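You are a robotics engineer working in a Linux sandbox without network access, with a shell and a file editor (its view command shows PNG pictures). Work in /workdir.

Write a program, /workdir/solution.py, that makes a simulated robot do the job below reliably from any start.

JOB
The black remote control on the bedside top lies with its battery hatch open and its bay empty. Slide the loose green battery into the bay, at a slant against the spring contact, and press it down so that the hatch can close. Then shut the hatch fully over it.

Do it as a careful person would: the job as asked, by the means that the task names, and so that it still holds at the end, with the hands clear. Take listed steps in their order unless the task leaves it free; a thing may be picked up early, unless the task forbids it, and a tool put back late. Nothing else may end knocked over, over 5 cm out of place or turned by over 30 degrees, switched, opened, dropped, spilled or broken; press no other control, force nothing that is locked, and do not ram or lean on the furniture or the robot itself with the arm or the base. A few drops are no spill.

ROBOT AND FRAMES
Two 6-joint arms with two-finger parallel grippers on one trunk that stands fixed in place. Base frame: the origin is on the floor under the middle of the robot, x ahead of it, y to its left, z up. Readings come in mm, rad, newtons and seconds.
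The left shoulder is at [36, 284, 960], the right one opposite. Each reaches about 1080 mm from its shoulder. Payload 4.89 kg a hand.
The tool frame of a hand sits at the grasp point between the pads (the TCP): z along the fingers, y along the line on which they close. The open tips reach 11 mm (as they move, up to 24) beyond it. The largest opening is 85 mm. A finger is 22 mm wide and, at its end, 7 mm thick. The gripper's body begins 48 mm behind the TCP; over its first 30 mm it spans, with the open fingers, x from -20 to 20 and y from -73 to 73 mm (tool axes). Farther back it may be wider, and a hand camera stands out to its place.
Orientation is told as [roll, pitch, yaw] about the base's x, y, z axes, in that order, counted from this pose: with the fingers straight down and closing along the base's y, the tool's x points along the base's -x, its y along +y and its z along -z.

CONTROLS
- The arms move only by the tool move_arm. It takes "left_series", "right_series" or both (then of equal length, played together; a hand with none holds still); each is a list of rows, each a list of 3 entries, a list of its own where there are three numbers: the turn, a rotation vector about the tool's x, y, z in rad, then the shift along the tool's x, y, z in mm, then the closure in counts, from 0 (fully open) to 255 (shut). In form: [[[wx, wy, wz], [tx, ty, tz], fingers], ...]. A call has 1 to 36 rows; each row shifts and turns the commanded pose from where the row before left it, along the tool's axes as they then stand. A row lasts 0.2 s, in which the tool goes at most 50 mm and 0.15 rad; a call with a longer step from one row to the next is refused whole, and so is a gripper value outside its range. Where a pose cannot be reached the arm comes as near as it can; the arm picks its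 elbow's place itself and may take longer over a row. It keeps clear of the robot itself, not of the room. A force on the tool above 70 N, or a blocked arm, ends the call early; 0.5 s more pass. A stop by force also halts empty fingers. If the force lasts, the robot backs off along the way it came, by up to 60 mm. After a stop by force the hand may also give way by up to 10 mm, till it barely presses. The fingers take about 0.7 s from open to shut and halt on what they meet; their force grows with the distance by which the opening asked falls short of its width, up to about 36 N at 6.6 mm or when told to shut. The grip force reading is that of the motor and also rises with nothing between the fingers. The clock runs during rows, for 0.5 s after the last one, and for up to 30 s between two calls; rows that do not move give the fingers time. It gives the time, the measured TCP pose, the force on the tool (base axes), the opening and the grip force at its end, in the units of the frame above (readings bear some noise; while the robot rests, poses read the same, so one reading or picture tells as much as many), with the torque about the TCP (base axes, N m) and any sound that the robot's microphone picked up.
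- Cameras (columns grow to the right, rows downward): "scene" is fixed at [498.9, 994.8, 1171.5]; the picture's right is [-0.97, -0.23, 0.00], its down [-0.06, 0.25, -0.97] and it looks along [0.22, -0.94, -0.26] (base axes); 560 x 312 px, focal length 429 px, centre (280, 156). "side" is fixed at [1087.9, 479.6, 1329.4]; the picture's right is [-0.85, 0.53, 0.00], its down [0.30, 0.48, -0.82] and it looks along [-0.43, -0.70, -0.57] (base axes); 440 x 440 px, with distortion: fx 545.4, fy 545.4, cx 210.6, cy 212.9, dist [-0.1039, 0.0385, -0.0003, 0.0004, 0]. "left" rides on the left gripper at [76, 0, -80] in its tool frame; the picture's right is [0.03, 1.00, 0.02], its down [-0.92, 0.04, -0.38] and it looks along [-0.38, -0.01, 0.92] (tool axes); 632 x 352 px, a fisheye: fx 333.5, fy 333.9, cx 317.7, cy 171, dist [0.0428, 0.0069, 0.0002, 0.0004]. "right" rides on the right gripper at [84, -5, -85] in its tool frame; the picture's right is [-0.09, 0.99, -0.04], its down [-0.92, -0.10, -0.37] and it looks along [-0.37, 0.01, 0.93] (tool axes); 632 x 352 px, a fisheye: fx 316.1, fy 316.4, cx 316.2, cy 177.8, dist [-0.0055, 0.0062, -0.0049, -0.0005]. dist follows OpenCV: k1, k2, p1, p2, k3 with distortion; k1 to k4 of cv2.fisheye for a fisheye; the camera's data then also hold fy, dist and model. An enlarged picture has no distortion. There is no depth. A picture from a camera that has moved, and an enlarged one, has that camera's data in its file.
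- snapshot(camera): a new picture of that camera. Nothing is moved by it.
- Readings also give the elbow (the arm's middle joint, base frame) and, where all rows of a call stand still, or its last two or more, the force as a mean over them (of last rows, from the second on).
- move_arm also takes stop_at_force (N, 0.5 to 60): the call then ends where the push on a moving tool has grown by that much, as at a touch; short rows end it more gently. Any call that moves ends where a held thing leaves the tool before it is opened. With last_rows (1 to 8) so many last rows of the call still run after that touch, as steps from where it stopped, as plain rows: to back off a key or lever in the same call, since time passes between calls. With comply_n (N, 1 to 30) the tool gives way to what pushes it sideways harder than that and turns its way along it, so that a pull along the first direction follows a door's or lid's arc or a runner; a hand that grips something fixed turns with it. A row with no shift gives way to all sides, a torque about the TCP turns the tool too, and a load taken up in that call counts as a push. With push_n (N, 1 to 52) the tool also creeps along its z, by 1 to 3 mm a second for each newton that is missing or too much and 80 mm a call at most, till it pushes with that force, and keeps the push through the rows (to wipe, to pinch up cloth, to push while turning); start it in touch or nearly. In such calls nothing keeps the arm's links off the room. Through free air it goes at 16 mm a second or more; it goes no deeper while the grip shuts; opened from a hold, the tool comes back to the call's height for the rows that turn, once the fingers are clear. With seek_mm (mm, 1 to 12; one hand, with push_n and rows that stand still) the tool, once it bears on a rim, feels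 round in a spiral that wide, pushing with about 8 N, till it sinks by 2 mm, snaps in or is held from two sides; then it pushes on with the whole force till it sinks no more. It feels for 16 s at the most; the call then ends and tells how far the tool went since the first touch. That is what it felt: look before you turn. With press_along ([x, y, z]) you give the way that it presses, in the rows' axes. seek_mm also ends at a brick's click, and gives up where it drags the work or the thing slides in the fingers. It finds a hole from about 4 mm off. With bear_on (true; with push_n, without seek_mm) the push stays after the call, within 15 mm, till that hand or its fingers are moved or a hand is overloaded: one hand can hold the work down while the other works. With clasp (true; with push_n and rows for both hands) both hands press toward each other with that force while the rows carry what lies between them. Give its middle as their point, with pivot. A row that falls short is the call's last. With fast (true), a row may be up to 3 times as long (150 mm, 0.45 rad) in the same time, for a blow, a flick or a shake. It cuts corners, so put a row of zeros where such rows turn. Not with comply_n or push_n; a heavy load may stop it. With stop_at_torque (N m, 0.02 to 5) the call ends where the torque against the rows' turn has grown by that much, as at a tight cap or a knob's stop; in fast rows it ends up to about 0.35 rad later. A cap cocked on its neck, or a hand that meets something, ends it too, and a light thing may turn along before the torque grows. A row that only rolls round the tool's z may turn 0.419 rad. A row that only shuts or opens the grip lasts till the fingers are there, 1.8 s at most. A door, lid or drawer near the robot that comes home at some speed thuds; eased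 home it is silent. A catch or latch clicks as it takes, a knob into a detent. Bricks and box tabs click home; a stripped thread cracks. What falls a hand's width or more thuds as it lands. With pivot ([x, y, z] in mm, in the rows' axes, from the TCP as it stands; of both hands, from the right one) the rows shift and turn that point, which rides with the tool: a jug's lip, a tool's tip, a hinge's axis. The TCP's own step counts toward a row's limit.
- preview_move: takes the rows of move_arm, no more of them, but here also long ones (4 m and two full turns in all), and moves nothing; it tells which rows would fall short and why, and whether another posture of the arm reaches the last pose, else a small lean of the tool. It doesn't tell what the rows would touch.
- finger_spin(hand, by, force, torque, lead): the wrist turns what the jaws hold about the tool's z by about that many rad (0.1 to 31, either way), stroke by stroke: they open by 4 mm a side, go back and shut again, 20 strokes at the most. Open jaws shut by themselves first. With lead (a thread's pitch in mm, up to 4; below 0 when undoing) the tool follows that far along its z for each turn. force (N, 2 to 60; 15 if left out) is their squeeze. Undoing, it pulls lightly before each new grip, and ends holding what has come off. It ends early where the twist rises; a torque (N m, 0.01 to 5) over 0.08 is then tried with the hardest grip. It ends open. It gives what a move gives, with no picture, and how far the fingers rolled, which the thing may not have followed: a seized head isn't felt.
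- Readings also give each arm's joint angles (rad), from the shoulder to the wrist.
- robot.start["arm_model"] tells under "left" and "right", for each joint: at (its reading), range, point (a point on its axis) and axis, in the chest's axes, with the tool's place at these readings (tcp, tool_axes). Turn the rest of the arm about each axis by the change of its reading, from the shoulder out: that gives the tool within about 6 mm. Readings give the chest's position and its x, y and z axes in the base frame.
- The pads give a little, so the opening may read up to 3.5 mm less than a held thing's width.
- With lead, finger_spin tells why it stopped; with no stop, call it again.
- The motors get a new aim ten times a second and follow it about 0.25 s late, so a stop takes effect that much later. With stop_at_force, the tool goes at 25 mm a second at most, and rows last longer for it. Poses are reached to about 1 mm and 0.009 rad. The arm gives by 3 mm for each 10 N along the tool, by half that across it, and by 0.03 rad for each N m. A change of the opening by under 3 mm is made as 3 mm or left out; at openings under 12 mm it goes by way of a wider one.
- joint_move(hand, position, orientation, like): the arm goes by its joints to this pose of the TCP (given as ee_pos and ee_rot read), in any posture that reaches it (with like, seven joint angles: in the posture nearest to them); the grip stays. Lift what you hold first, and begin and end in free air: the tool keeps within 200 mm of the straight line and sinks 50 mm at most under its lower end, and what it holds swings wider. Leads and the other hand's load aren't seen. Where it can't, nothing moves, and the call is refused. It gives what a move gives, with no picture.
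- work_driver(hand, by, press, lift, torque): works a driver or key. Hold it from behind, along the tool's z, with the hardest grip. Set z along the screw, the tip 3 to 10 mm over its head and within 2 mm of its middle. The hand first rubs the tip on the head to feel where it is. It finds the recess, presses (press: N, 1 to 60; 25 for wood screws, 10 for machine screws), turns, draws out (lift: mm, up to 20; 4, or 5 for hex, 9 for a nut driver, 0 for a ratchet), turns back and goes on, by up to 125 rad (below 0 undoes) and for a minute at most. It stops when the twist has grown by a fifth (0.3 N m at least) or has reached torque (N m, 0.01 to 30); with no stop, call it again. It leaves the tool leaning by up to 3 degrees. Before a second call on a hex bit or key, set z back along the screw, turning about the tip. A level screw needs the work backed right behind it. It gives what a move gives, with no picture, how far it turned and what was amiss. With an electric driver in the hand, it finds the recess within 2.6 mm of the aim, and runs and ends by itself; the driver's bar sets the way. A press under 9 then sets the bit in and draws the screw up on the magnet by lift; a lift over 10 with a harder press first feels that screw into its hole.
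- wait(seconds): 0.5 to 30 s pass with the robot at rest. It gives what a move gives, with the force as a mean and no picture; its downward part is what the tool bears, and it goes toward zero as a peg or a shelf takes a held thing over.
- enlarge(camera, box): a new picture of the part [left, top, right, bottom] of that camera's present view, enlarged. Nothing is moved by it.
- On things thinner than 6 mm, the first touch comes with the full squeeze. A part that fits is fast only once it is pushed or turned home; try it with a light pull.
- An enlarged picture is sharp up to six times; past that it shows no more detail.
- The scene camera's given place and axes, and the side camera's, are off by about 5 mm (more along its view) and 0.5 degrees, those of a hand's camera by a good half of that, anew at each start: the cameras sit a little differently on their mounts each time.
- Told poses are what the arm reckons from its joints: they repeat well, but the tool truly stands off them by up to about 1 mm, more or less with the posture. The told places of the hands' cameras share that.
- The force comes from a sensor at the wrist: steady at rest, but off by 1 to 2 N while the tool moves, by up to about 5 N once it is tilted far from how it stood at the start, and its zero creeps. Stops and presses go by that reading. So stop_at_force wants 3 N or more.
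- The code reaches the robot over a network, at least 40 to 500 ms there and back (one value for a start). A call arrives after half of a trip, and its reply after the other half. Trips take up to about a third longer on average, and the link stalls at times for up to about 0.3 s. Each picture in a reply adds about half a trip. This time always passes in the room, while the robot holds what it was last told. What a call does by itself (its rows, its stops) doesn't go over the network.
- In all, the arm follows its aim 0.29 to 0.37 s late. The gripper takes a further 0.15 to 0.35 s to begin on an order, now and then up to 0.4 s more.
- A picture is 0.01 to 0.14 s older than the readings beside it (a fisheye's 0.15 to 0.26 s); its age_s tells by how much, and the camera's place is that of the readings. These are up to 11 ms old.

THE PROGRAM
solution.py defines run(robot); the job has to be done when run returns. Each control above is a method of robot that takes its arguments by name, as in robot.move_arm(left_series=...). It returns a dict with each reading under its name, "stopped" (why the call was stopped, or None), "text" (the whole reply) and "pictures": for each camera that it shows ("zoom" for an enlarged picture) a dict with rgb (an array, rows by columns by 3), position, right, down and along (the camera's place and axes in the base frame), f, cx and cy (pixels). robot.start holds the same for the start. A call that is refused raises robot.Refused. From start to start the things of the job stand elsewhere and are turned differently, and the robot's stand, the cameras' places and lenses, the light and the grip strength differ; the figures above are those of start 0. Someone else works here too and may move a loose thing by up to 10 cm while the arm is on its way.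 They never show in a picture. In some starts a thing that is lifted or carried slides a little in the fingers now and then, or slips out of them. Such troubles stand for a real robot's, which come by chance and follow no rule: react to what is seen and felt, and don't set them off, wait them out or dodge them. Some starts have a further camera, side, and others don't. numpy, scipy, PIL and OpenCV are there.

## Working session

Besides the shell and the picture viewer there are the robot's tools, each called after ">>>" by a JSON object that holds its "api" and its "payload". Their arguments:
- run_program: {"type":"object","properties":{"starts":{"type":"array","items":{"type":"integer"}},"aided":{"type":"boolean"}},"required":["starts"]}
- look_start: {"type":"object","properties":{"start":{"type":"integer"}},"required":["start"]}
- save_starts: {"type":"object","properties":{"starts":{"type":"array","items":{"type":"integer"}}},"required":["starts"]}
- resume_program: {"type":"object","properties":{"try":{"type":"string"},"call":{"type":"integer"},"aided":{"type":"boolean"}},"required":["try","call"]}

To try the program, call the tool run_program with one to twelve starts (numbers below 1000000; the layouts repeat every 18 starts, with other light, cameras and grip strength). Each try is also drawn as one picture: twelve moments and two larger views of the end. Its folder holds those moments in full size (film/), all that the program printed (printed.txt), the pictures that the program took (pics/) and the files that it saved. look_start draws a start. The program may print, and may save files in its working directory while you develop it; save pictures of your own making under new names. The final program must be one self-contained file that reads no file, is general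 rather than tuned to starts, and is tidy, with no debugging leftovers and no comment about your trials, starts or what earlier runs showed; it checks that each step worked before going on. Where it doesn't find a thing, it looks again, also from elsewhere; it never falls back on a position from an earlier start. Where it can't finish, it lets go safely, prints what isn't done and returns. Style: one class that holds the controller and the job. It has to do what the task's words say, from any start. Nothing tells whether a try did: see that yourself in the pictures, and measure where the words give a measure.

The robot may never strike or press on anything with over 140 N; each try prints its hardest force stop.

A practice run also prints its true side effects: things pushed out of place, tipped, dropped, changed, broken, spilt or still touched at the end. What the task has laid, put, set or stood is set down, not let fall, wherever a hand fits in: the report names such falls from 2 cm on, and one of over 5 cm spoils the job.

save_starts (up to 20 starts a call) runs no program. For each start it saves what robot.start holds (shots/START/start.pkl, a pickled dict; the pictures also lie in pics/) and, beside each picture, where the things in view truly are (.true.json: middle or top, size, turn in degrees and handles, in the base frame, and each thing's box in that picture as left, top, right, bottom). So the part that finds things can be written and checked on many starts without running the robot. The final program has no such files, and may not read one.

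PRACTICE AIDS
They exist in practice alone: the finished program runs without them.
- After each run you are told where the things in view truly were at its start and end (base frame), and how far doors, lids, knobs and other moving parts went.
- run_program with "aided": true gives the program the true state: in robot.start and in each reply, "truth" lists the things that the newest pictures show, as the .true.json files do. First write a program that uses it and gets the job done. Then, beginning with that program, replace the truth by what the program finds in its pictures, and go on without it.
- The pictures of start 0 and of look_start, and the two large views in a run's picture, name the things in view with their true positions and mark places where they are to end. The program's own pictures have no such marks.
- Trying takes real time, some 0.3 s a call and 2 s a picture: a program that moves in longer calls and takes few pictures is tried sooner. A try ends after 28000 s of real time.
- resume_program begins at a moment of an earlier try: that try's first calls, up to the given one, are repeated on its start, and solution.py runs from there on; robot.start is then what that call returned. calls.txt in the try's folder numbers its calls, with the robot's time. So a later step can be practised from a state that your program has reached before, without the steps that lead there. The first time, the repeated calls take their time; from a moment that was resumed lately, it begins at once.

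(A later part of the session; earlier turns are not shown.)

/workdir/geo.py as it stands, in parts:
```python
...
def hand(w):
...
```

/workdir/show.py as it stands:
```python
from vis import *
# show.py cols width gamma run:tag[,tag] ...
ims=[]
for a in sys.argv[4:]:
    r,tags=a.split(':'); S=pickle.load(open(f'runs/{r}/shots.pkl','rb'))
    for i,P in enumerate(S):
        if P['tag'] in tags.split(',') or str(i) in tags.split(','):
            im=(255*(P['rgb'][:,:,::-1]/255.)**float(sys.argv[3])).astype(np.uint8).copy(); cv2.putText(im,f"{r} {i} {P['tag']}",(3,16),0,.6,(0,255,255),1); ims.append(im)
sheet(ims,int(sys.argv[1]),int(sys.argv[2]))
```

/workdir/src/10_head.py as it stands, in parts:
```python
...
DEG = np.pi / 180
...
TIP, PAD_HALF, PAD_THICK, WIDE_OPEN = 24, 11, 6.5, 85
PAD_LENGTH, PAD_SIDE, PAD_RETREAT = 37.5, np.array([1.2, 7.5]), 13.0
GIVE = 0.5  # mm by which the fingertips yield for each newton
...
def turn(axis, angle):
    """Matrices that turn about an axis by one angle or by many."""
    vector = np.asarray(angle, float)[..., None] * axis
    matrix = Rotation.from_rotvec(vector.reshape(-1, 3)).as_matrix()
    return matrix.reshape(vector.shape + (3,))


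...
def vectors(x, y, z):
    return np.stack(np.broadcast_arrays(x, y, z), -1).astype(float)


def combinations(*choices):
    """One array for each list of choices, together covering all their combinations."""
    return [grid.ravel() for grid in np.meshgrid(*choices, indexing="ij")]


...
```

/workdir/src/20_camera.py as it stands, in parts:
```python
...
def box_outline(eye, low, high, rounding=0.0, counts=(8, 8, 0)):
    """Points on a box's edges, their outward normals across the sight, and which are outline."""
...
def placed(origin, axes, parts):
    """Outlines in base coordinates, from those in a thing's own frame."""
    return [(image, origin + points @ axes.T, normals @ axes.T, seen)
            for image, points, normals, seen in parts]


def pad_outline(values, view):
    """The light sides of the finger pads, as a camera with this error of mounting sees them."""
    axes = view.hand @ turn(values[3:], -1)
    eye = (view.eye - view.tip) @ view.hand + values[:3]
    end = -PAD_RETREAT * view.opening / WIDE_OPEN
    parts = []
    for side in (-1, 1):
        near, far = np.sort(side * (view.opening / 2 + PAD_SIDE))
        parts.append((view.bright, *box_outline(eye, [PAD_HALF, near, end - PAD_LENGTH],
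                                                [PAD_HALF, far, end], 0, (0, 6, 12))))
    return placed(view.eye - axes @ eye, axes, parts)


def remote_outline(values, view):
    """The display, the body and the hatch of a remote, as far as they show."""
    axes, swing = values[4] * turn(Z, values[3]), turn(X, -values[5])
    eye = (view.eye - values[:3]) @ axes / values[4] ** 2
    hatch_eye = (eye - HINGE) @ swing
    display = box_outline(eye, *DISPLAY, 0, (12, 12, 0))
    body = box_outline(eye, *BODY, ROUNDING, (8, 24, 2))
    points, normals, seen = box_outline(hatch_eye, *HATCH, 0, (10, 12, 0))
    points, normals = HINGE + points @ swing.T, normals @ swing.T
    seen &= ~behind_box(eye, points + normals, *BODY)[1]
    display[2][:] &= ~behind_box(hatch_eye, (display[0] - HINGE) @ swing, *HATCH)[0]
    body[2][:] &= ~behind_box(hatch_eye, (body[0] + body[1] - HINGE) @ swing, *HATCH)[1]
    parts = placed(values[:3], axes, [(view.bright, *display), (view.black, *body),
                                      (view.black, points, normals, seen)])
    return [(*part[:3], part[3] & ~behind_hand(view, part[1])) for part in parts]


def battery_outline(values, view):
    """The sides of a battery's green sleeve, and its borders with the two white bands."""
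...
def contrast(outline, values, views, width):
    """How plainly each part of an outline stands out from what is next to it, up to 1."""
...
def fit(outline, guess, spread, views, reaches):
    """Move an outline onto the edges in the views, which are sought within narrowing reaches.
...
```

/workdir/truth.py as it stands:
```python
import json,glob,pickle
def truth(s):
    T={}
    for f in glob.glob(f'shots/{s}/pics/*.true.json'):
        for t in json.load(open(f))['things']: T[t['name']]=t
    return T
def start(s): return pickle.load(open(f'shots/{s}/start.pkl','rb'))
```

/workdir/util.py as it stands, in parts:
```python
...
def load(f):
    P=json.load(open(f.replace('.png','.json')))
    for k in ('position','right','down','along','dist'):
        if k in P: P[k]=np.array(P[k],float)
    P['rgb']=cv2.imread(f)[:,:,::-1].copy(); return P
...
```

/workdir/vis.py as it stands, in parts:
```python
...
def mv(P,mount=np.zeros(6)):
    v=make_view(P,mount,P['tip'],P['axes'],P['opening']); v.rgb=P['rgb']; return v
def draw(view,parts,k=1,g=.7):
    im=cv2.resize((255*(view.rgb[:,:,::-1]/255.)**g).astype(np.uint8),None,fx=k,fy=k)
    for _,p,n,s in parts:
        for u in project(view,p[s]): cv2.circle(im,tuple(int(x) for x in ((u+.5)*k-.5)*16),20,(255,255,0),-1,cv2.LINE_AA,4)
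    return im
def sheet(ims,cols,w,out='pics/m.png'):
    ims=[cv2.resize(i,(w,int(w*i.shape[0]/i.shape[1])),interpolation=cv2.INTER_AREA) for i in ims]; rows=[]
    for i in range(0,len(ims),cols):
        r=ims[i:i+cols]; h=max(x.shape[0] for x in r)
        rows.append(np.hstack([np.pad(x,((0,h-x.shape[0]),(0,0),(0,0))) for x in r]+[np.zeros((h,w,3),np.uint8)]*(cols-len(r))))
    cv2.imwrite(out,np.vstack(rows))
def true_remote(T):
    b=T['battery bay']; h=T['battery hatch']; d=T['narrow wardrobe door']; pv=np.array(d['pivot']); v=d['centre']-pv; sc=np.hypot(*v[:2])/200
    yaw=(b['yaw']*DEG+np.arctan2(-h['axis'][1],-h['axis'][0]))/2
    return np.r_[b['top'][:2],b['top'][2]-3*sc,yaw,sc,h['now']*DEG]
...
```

View /workdir/pics/m.png

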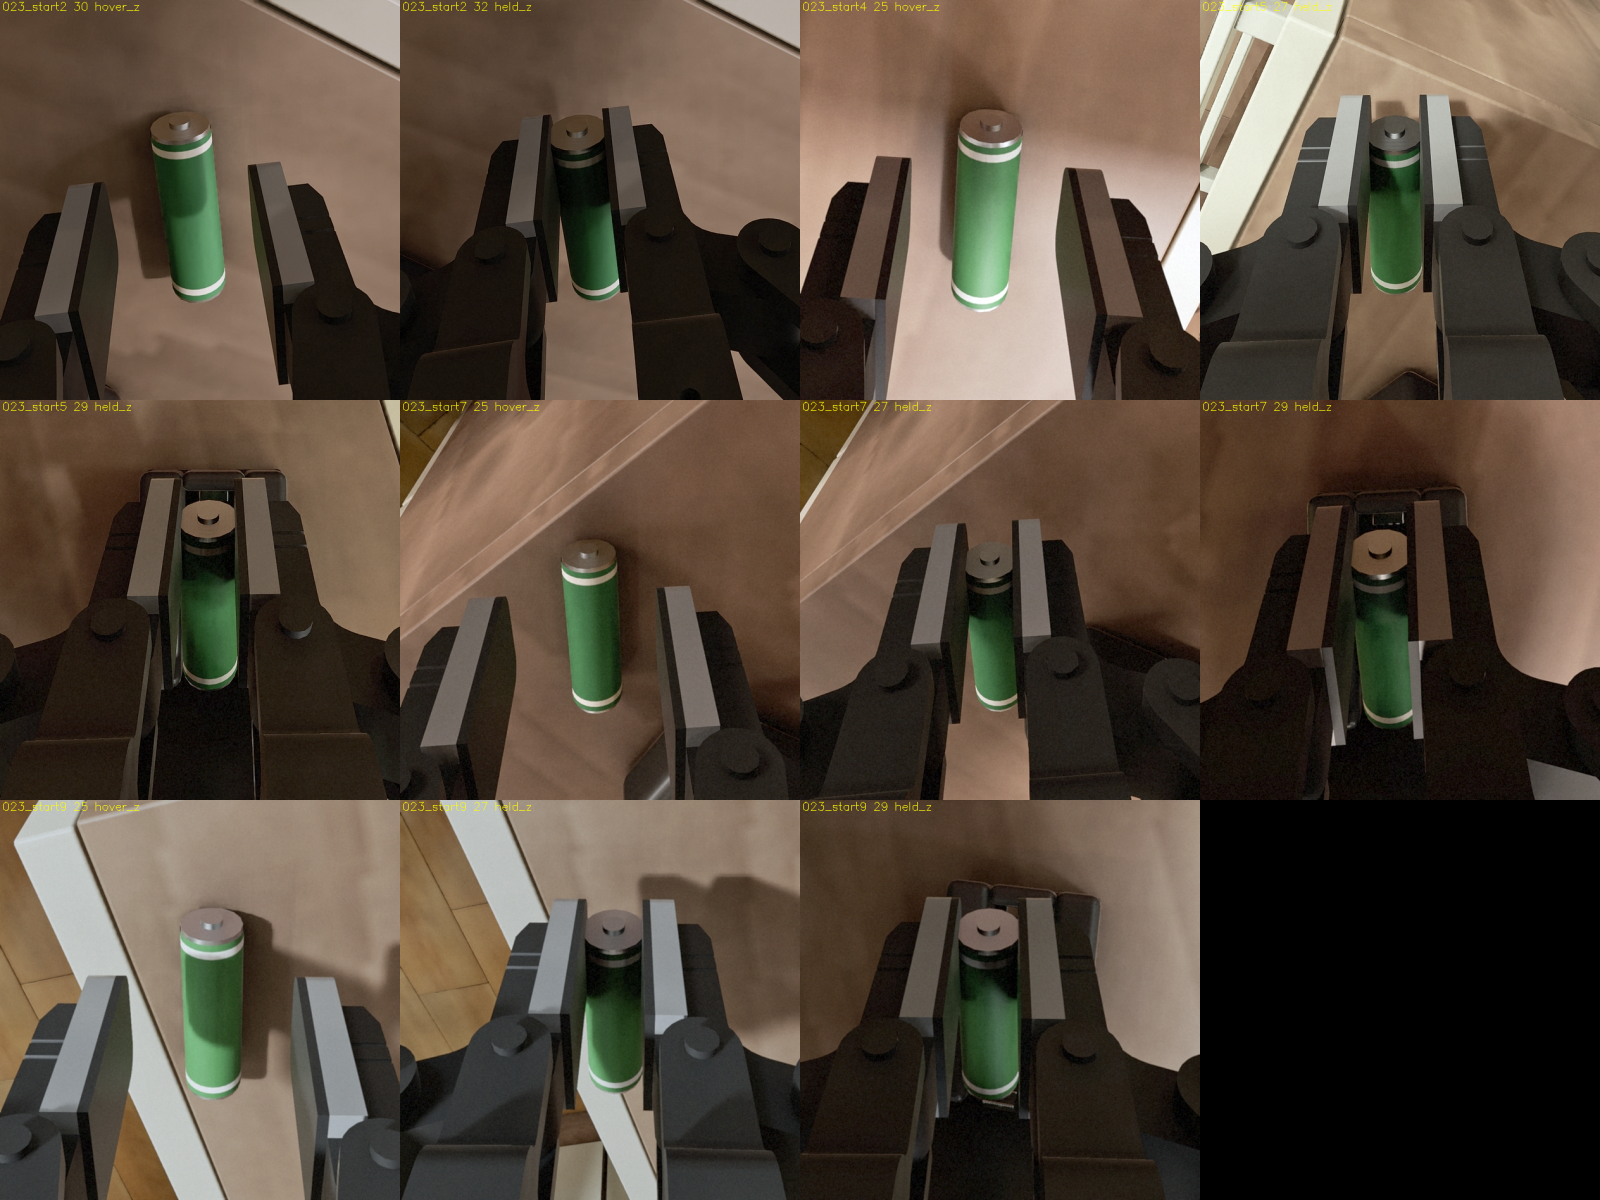

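```bash
cd /workdir && cat >> vis.py <<'E'
import glob
RUNS=['011_start0','011_start3','015_start18','015_start20','015_start24']+['023_start%d'%i for i in (2,4,5,7,9,10)]
def shots(r): return pickle.load(open(f'runs/{r}/shots.pkl','rb'))
E
python show.py 6 260 0.7 023_start2:pad 023_start4:pad 023_start5:pad 023_start9:pad 015_start18:pad 023_start10:pad
```

```text
(no output)
```

View /workdir/pics/m.png

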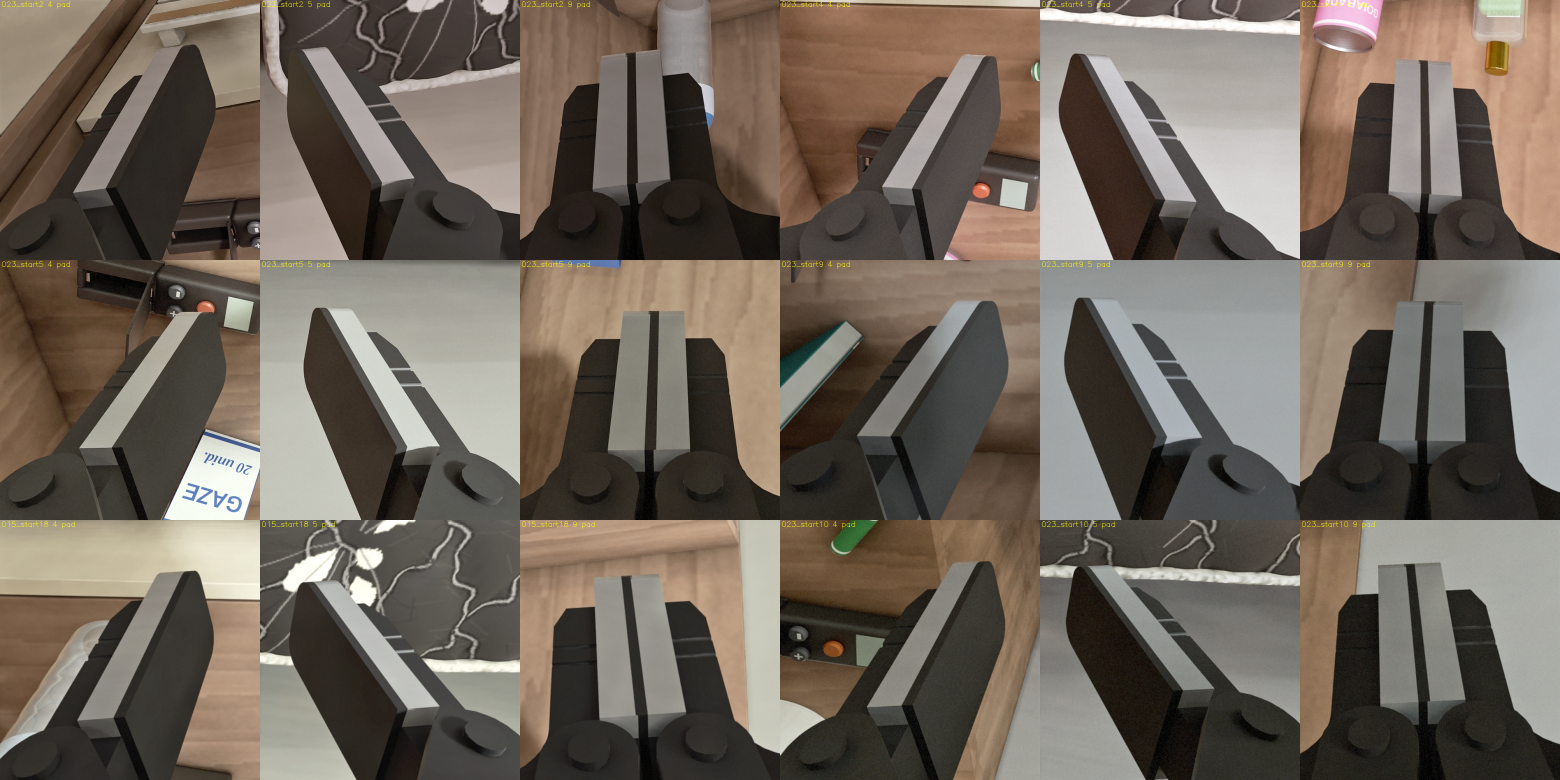

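```bash
cd /workdir && cat > t1.py <<'E'
from vis import *
def pad_outline(values, view):
    axes = view.hand @ turn(values[3:6], -1)
    eye = (view.eye - view.tip) @ view.hand + values[:3]
    inner,outer,length,retreat,wide=values[6:]
    op=view.opening>40
    root = -retreat*op - length
    side,edge,z=combinations([-1,1],[-1,1],np.linspace(2,24,10))
    pts=vectors(PAD_HALF,side*(op*wide/2+(inner+outer)/2+edge*(outer-inner)/2),root+z); n=vectors(0,side*edge,0)
    side,y=combinations([-1,1],np.linspace(inner+1,outer-1,6))
    p2=vectors(PAD_HALF,side*(op*wide/2+y),root)
    return placed(view.eye - axes @ eye, axes, [(view.bright,pts,n,np.ones(len(pts),bool)),(view.bright,p2,0*p2-Z,np.ones(len(p2),bool))])
ims=[];R=[]
for r in RUNS:
    V=[mv(P) for P in shots(r) if P['tag']=='pad']
    if len(V)<3: continue
    g=np.r_[np.zeros(6),1,6.5,37.5,13,85]
    C=np.array(list(itertools.product(np.arange(-6,7,2.),np.arange(-6,7,1.5),np.arange(-6,7,2.))))
    sc=[contrast(pad_outline,np.r_[c,g[3:]],V,1.2).sum()-.003*c@c for c in C]; g[:3]=C[np.argmax(sc)]
    v,q=fit(pad_outline,g,[5,5,5,.003,.003,.003,1,1,.01,2,.01],V,(2,1,.5,.3))
    print(r,[round(x.opening,1) for x in V],v[:3],v[3:6]/DEG,v[6:],q); R.append(v)
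    if len(ims)<12: ims+=[draw(w,pad_outline(v,w)) for w in V]
print(np.mean(R,0),np.std(R,0)); sheet(ims,6,260)
E
python t1.py
```

```text
015_start18 [85.1, 85.1, 0.0] [-2.    1.39  2.37] [-0.11  0.   -0.  ] [ 0.97  6.11 37.5  13.   85.  ] [0.85 0.88]
015_start20 [85.2, 85.2, 0.0] [-4.    1.19  6.07] [0.17 0.   0.  ] [ 0.91  5.67 37.5  13.37 85.  ] [0.98 0.92]
015_start24 [85.2, 85.2, 0.0] [ 0.   -1.08 -6.36] [ 0.21 -0.   -0.  ] [ 1.01  6.32 37.5  12.33 85.  ] [0.73 0.69]
023_start2 [85.1, 85.1, 0.0] [-2.    3.26  0.2 ] [-0.05  0.   -0.  ] [ 1.12  6.07 37.5  12.88 85.  ] [0.73 0.92]
023_start4 [85.2, 85.2, 0.0] [ 4.    0.09 -1.99] [-0.07  0.   -0.  ] [ 0.68  5.74 37.5  14.22 85.  ] [0.62 0.65]
023_start5 [85.2, 85.2, 0.0] [-2.   -0.2   2.49] [0.04 0.   0.  ] [ 1.53  6.68 37.5  12.96 85.  ] [0.73 0.46]
023_start7 [85.3, 85.3, 0.0] [-0.    3.49  5.74] [-0.2 -0.  -0. ] [ 1.02  6.43 37.5  12.64 85.  ] [0.77 0.85]
023_start9 [85.1, 85.1, 0.0] [-2.    1.39 -0.  ] [0.04 0.   0.  ] [ 1.04  6.11 37.5  12.57 85.  ] [0.98 0.69]
023_start10 [85.2, 85.2, 0.0] [-2.   -0.03 -0.01] [-0.12 -0.    0.  ] [ 1.35  6.45 37.5  12.94 85.  ] [0.76 0.81]
[-1.11  1.06  0.94 -0.    0.    0.    1.07  6.18 37.5  12.99 85.  ] [2.13 1.46 3.62 0.   0.   0.   0.23 0.31 0.   0.52 0.  ]
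```

```bash
cd /workdir && python - <<'E'
s=open('t1.py').read()
a=s.index("    side,edge,z="); b=s.index("ims=[];R")
s=s[:a]+'''    parts=[]
    for side in (-1,1):
        near,far=np.sort(side*(op*wide/2+np.array([inner,outer])))
        p,n,seen=box_outline(eye,[PAD_HALF,near,root],[PAD_HALF,far,root+26],0,(0,6,10))
        parts.append((view.bright,p,n,seen&(p[:,2]<root+25.9)))
    return placed(view.eye - axes @ eye, axes,parts)
'''+s[b:]
open('t1.py','w').write(s.replace("1,6.5,37.5","1.1,6.2,37.5"))
E
python t1.py
```

```text
015_start18 [85.1, 85.1, 0.0] [-2.61  1.27  3.03] [-0.05 -0.01 -0.08] [ 0.73  5.68 37.5  12.87 85.  ] [0.96 0.96]
015_start20 [85.2, 85.2, 0.0] [-4.44  0.77  6.51] [ 0.08  0.   -0.22] [ 0.67  5.5  37.5  13.28 85.  ] [0.96 0.96]
015_start24 [85.2, 85.2, 0.0] [-1.19 -0.83 -5.91] [0.07 0.01 0.08] [ 0.56  5.57 37.5  12.9  85.  ] [0.96 0.96]
023_start2 [85.1, 85.1, 0.0] [-2.3   2.64  0.51] [-0.02  0.02 -0.19] [ 0.79  5.61 37.5  12.82 85.  ] [0.96 0.96]
023_start4 [85.2, 85.2, 0.0] [1.67 0.32 0.27] [ 0.   -0.   -0.04] [ 0.69  5.59 37.5  13.52 85.  ] [0.91 0.87]
023_start5 [85.2, 85.2, 0.0] [-3.4   0.48  3.06] [-0.15 -0.    0.35] [ 0.77  5.71 37.5  13.13 85.  ] [0.94 0.94]
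023_start7 [85.3, 85.3, 0.0] [-1.34  3.46  6.9 ] [-0.15  0.01  0.11] [ 0.71  5.64 37.5  12.4  85.  ] [0.96 0.96]
023_start9 [85.1, 85.1, 0.0] [-2.93  1.41  1.12] [ 0.   -0.    0.08] [ 0.69  5.61 37.5  12.21 85.  ] [0.93 0.91]
023_start10 [85.2, 85.2, 0.0] [-2.86  0.8   0.92] [-0.17  0.01  0.35] [ 0.74  5.73 37.5  12.68 85.  ] [0.94 0.96]
[-2.16  1.15  1.82 -0.    0.    0.    0.71  5.63 37.5  12.87 85.  ] [1.64 1.2  3.59 0.   0.   0.   0.06 0.07 0.   0.39 0.  ]
```

```bash
cd /workdir && python - <<'E'
s=open('src/20_camera.py').read()
a=s.index('    end = -PAD_RETREAT'); b=s.index('def remote_outline')
s=s[:a]+'''    root = -PAD_LENGTH - PAD_RETREAT * view.opening / WIDE_OPEN
    parts = []
    for side in (-1, 1):
        near, far = np.sort(side * (view.opening / 2 + PAD_SIDE))
        points, normals, seen = box_outline(eye, [PAD_HALF, near, root], [PAD_HALF, far, root + 26],
                                            0, (0, 6, 10))
        parts.append((view.bright, points, normals, seen & (points[:, 2] < root + 25)))
    return placed(view.eye - axes @ eye, axes, parts)


'''+s[b:]
open('src/20_camera.py','w').write(s)
h=open('src/10_head.py').read().replace("37.5, np.array([1.2, 7.5]), 13.0","37.5, np.array([0.7, 5.6]), 12.9")
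open('src/10_head.py','w').write(h)
E
cat >> vis.py <<'E'
def mount_of(S):
    V=[mv(P) for P in S if P['tag']=='pad']
    C=np.array(list(itertools.product(np.arange(-8,9,2.),np.arange(-6,7,1.5),np.arange(-10,11,2.),[0],[0],[0])))
    sc=[contrast(pad_outline,c,V,1.2).sum()-.001*c@c for c in C]
    return fit(pad_outline,C[np.argmax(sc)],[5,5,5,.003,.003,.003],V,(2,1,.5,.3))
import os
def mount(r):
    f=f'runs/{r}/mount.npy'
    if not os.path.exists(f): m,q=mount_of(shots(r)); print(r,m,q); np.save(f,m)
    return np.load(f)
RUNS=RUNS[2:]
E
cat > t2.py <<'E'
from vis import *
def outl(v,view):
    global SLEEVE_HALF,CELL_RADIUS
    SLEEVE_HALF,CELL_RADIUS=v[6:8]
    return [(i,p-view.hand@v[8:11],n,s) for i,p,n,s in battery_outline(v[:6],view)]
R=[];ims=[]
for r in RUNS:
    S=shots(r); m=mount(r); Ps=[P for P in S if P['tag'] in('cell_z','hover_z')]
    t=Ps[0]['truth']['rechargeable battery']; Ps=[P for P in Ps if P['truth']['rechargeable battery']['centre']==t['centre']]
    V=[mv(P,m) for P in Ps]; sc=true_remote(Ps[0]['truth'])[4]
    g=np.r_[t['centre'],t['yaw']*DEG,0,sc,19,7,0,0,0]
    v,q=fit(outl,g,[5,5,5,.1,1e-4,1e-4,2,1,.01,.01,.01],V,(3,2,1))
    v,q=fit(outl,v,[5,5,5,.1,1e-4,1e-4,2,1,.01,.01,.01],V,(1,.5,.3))
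    d=(v[:3]-g[:3])@turn(Z,g[3]); print(r,len(V),d,'%.1f'%((v[3]-g[3])/DEG),v[6:8],q,end=' | ')
    v,q=fit(outl,v,[5,5,5,.1,1e-4,1e-4,2,1,3,3,3],V,(2,1,.5,.3)); d2=(v[:3]-g[:3])@turn(Z,g[3]); print(d2,v[6:]); R.append(np.r_[d,d2,v[6:]])
    ims+=[draw(w,outl(v,w)) for w in V[:2]]
print(np.mean(R,0),np.std(R,0)); sheet(ims,6,260)
E
python t2.py
```

```text
015_start18 [-2.62  1.25  3.02 -0.   -0.   -0.  ] [0.96 0.96]
015_start18 3 [-0.94 -0.23 -0.05] -0.3 [19.  7.] [0.96 0.31 0.62] | [-0.25  0.91 -2.4 ] [19.    7.    3.15 -0.56 -1.79]
015_start20 [-4.21  0.74  6.62  0.   -0.   -0.  ] [0.96 0.96]
015_start20 3 [0.25 1.13 1.01] 0.4 [19.  7.] [0.97 0.94 0.38] | [ 0.24  0.62 -0.38] [19.    7.    2.88  0.08 -1.91]
015_start24 [-0.94 -0.9  -6.18  0.    0.    0.  ] [0.96 0.96]
015_start24 3 [0.27 0.37 0.76] 0.1 [19.  7.] [0.96 0.06 0.94] | [ 0.25  1.19 -1.47] [19.    7.    3.51 -0.38 -1.98]
023_start2 [-2.25  2.64  0.45 -0.    0.   -0.  ] [0.96 0.96]
023_start2 3 [ 0.02 -1.15 -1.15] 0.1 [19.  7.] [0.85 0.62 0.31] | [-1.2  -0.23  1.81] [19.    7.   -4.27  1.01  2.66]
023_start4 [ 1.84  0.3   0.73  0.   -0.   -0.  ] [0.89 0.83]
023_start4 3 [-0.23 -0.03  0.92] 0.5 [19.  7.] [0.97 0.94 0.56] | [-0.21  0.56  2.72] [19.    7.   -2.55 -0.07  0.64]
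023_start5 [-3.43  0.48  3.18 -0.   -0.    0.01] [0.96 0.96]
023_start5 3 [-0.64 -0.47  0.69] 0.4 [19.  7.] [0.97 0.03 0.75] | [-0.44 -1.1   5.72] [19.    7.   -3.5  -0.25 -0.84]
023_start7 [-1.14  3.53  6.63 -0.    0.    0.  ] [0.96 0.96]
023_start7 3 [-0.13 -0.44  1.16] -0.4 [19.  7.] [0.96 0.09 0.94] | [-0.3  -1.78  3.51] [19.    7.   -3.37  0.06  2.03]
023_start9 [-2.85  1.39  0.26 -0.   -0.    0.  ] [0.93 0.96]
023_start9 3 [-0.31  0.43 -0.06] 0.3 [19.  7.] [0.92 0.16 0.81] | [-0.18  0.94 -1.78] [19.    7.    2.92 -0.16 -1.37]
023_start10 [-2.85  0.82  0.75 -0.    0.    0.01] [0.94 0.96]
023_start10 3 [-0.36  0.93  0.61] -0.5 [19.  7.] [0.95 0.94 0.12] | [-0.25  0.88 -1.01] [19.    7.    3.01 -0.13 -2.57]
[-0.23  0.06  0.43 -0.26  0.22  0.75 19.    7.    0.2  -0.05 -0.57] [0.37 0.69 0.69 0.4  0.98 2.64 0.   0.   3.27 0.42 1.79]
```

View /workdir/pics/m.png

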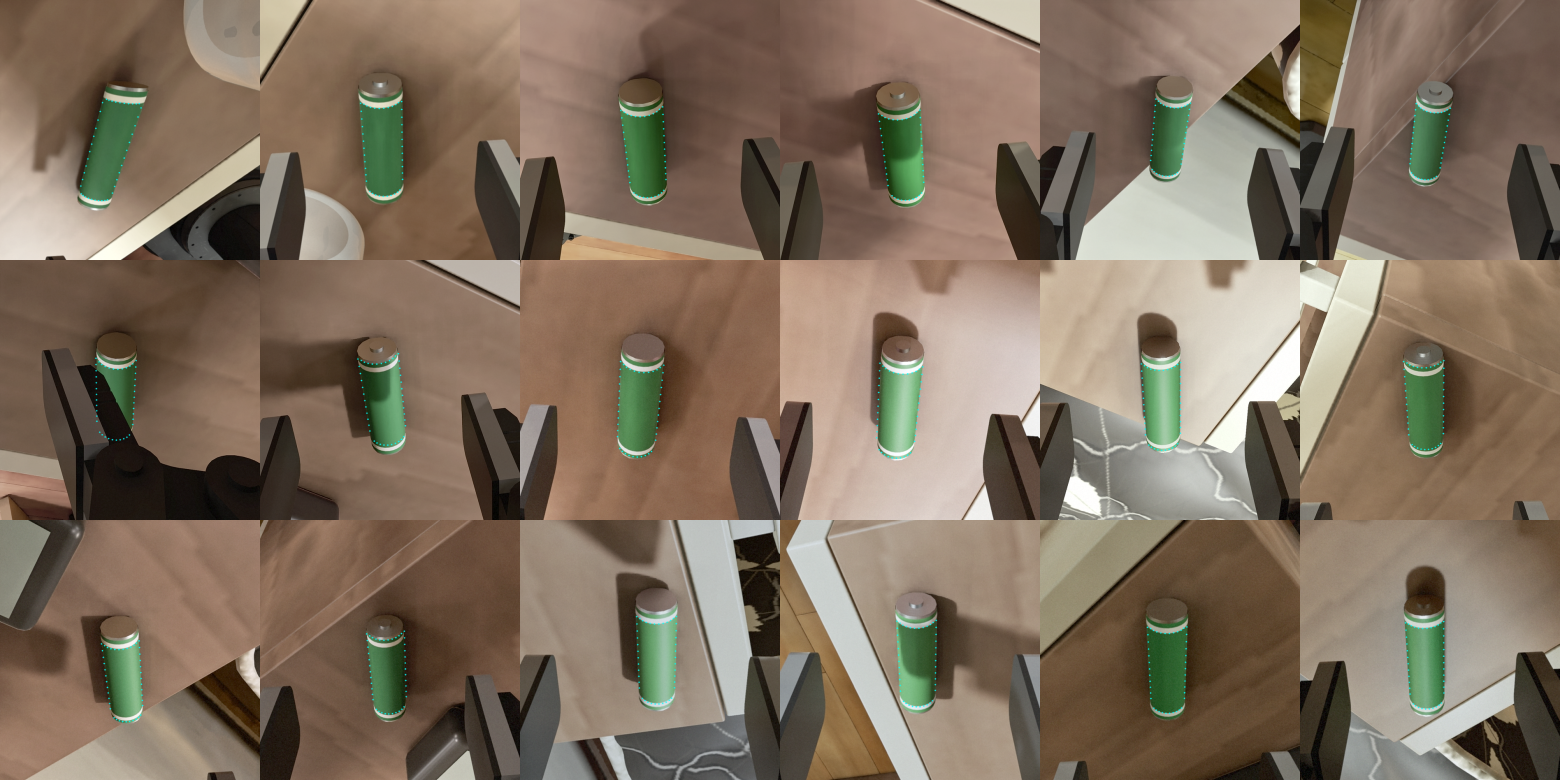

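```bash
cd /workdir && sed -i 's/^from vis import \*/from vis import *\nimport vis/; /global SLEEVE/d; s/    SLEEVE_HALF,CELL_RADIUS=v/    vis.SLEEVE_HALF,vis.CELL_RADIUS=v/; s/sc,19,7,0,0,0/sc,19.7,7,0,0,0/; s/V,(3,2,1))/V,(1.5,1))/' t2.py && python t2.py
```

```text
015_start18 3 [-1.02 -0.43  0.78] 0.1 [18.98  7.24] [0.97 0.94 0.94] | [-0.64  0.27 -1.83] [19.47  7.28  1.81 -0.14 -0.31]
015_start20 3 [0.27 0.61 1.1 ] 0.6 [19.21  7.09] [0.97 0.94 0.94] | [0.22 0.61 0.79] [19.41  7.15  0.97  0.13 -1.02]
015_start24 3 [ 0.22 -0.71  0.78] -0.2 [21.    7.05] [0.97 0.94 0.94] | [ 0.28 -0.68  0.88] [21.17  7.11  0.82 -0.21 -1.36]
023_start2 3 [-0.16  1.04 -0.1 ] 0.2 [19.25  7.1 ] [0.85 0.62 0.94] | [ 0.29  0.8  -0.74] [19.68  7.27  2.17 -0.2  -1.99]
023_start4 3 [-0.29  0.55  0.81] 0.5 [20.67  6.89] [0.97 0.94 0.94] | [-0.18  0.57 -0.03] [20.87  7.    1.05 -0.25 -0.47]
023_start5 3 [-0.61  0.54  0.83] 0.5 [19.1   7.08] [0.97 0.91 0.94] | [-0.61  0.51  1.03] [19.16  7.12  0.38  0.04 -0.91]
023_start7 3 [-0.11 -1.3   1.06] -0.4 [20.95  7.11] [0.97 0.94 0.94] | [-0.32 -1.12  1.16] [21.07  7.17  0.37  0.34 -0.83]
023_start9 3 [-0.42  0.99 -0.  ] -0.3 [19.09  7.18] [0.96 0.84 0.88] | [-0.23  0.95  1.07] [19.08  7.15 -0.22 -0.27 -0.83]
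023_start10 3 [-0.38  0.29  0.92] -0.6 [19.1   6.97] [0.97 0.94 0.94] | [-0.27  0.31 -0.53] [19.26  7.01  0.94 -0.07  0.31]
[-0.28  0.18  0.69 -0.16  0.25  0.2  19.91  7.14  0.92 -0.07 -0.82] [0.38 0.76 0.41 0.34 0.65 0.99 0.82 0.09 0.69 0.19 0.61]
```

```bash
cd /workdir && cat > t3.py <<'E'
from vis import *
import vis
def outl(v,view):
    w,y0,y1,top,ro,dw,d0,d1,dz,hw,hl=v[9:]
    vis.BODY=np.array([[-w,y0,0],[w,y1,top]]); vis.ROUNDING=ro; vis.DISPLAY=np.array([[-dw,d0,dz],[dw,d1,dz]]); vis.HATCH=np.array([[-hw,-hl,-1],[hw,0,1]])
    return [(i,p-view.hand@v[6:9],n,s) for i,p,n,s in remote_outline(v[:6],view)]
R=[];ims=[]
for r in RUNS:
    S=shots(r); m=mount(r); Ps=[P for P in S if P['tag'] in('remote_z',)][:2]
    V=[mv(P,m) for P in Ps]; t=true_remote(Ps[0]['truth'])
    g=np.r_[t,.9,0,-.8,23,-35,123.6,20.7,3,16,92,116,21,21,70]
    v,q=fit(outl,g,np.r_[5,5,5,.1,1e-4,.1,[.001]*3,[.001]*5,3,3,3,.001,2,2],V,(4,3,2,1))
    v,q=fit(outl,v,np.r_[5,5,5,.1,1e-4,.1,[.001]*3,1,.001,1,.001,1,3,3,3,1,2,2],V,(2,1,1,.5))
    d=(v[:6]-t)*U; d[:3]=d[:3]@turn(Z,t[3]); print(r,d,v[9:].round(1),q); R.append(np.r_[d,v[9:]])
    ims+=[draw(w,outl(v,w)) for w in V[:2]]
print(np.mean(R,0),'\n',np.std(R,0)); sheet(ims[:6],3,520)
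E
python t3.py
```

```text
015_start18 [-0.62  0.56 -0.23 -0.41 -0.   -0.58] [ 23.  -35.  122.6  20.7   5.1  17.2  92.6 115.   21.8  18.9  69.2] [0.96 0.77 0.96]
015_start20 [-0.4   0.18  0.95 -0.04 -0.   -1.17] [ 22.6 -35.  122.5  20.7   3.8  17.   91.8 113.9  22.5  20.2  68.8] [0.98 0.7  0.68]
015_start24 [-1.12  0.7   0.82 -0.63 -0.   -0.84] [ 22.3 -35.  123.4  20.7   4.2  17.2  92.6 114.9  21.9  18.9  68.5] [0.98 0.55 0.96]
023_start2 [-1.03 -0.99  1.4   0.4  -0.   -0.22] [ 22.4 -35.  122.8  20.7   3.5  16.8  92.4 114.3  22.8  19.8  68.6] [0.98 0.46 0.68]
023_start4 [-0.49 -0.54 -0.1  -0.1  -0.   -0.36] [ 22.2 -35.  123.1  20.7   4.6  17.   92.4 114.5  21.8  18.9  68.8] [0.98 0.75 0.96]
023_start5 [ 0.13 -0.35  0.55 -0.15 -0.   -0.43] [ 22.6 -35.  123.1  20.7   4.1  17.   92.7 114.8  21.7  19.1  68.8] [0.98 0.61 0.91]
023_start7 [-0.08 -1.16  0.8  -0.21 -0.   -0.49] [ 22.6 -35.  123.1  20.7   4.4  17.1  92.6 114.8  21.6  19.   69. ] [0.98 0.74 0.94]
023_start9 [-0.65  0.19  0.46 -0.55 -0.   -1.01] [ 22.8 -35.  122.8  20.7   4.3  17.2  92.  114.4  21.6  19.2  68.8] [0.98 0.65 0.88]
023_start10 [-0.83 -0.52 -0.07 -0.41 -0.   -0.72] [ 22.7 -35.  123.1  20.7   4.4  17.2  92.4 114.8  21.4  19.3  69. ] [0.98 0.94 0.85]
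[ -0.56  -0.21   0.51  -0.23  -0.    -0.65  22.58 -35.   122.96  20.7    4.23  17.09  92.38 114.6   21.9   19.26  68.83] 
 [0.39 0.62 0.52 0.3  0.   0.3  0.23 0.   0.26 0.   0.43 0.12 0.28 0.32 0.42 0.42 0.21]
```

View /workdir/pics/m.png

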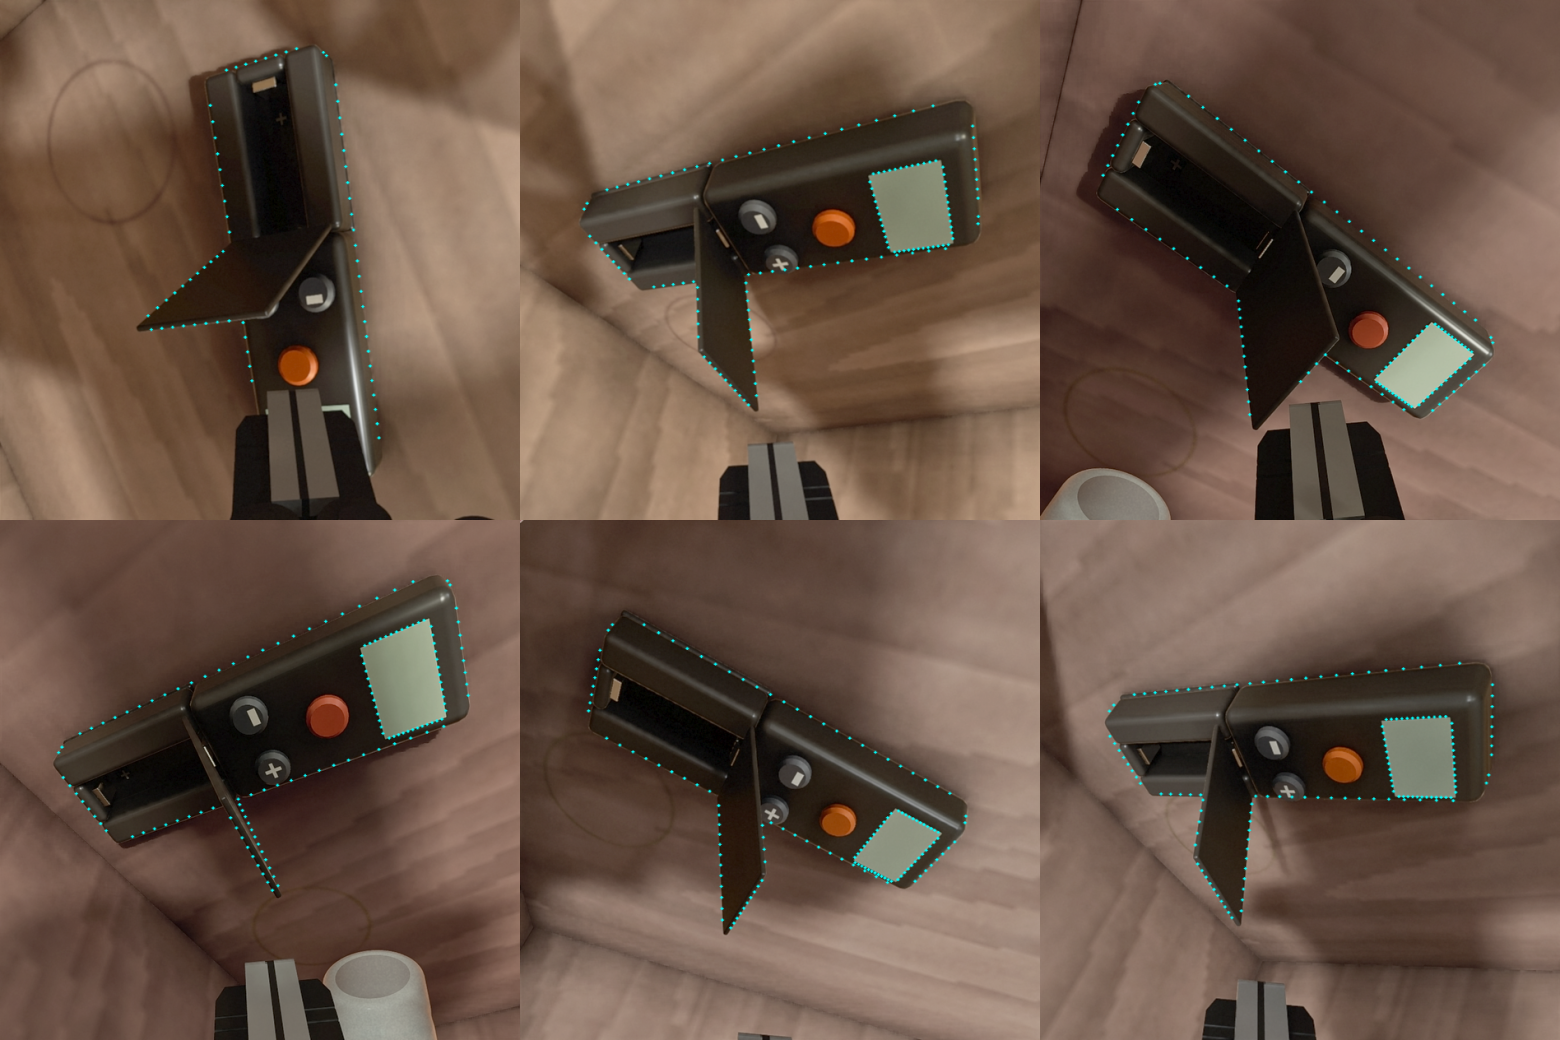

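```bash
cd /workdir
python show.py 4 400 0.8 023_start2:search,survey 023_start9:search,survey 023_start10:survey
```

```text
(no output)
```

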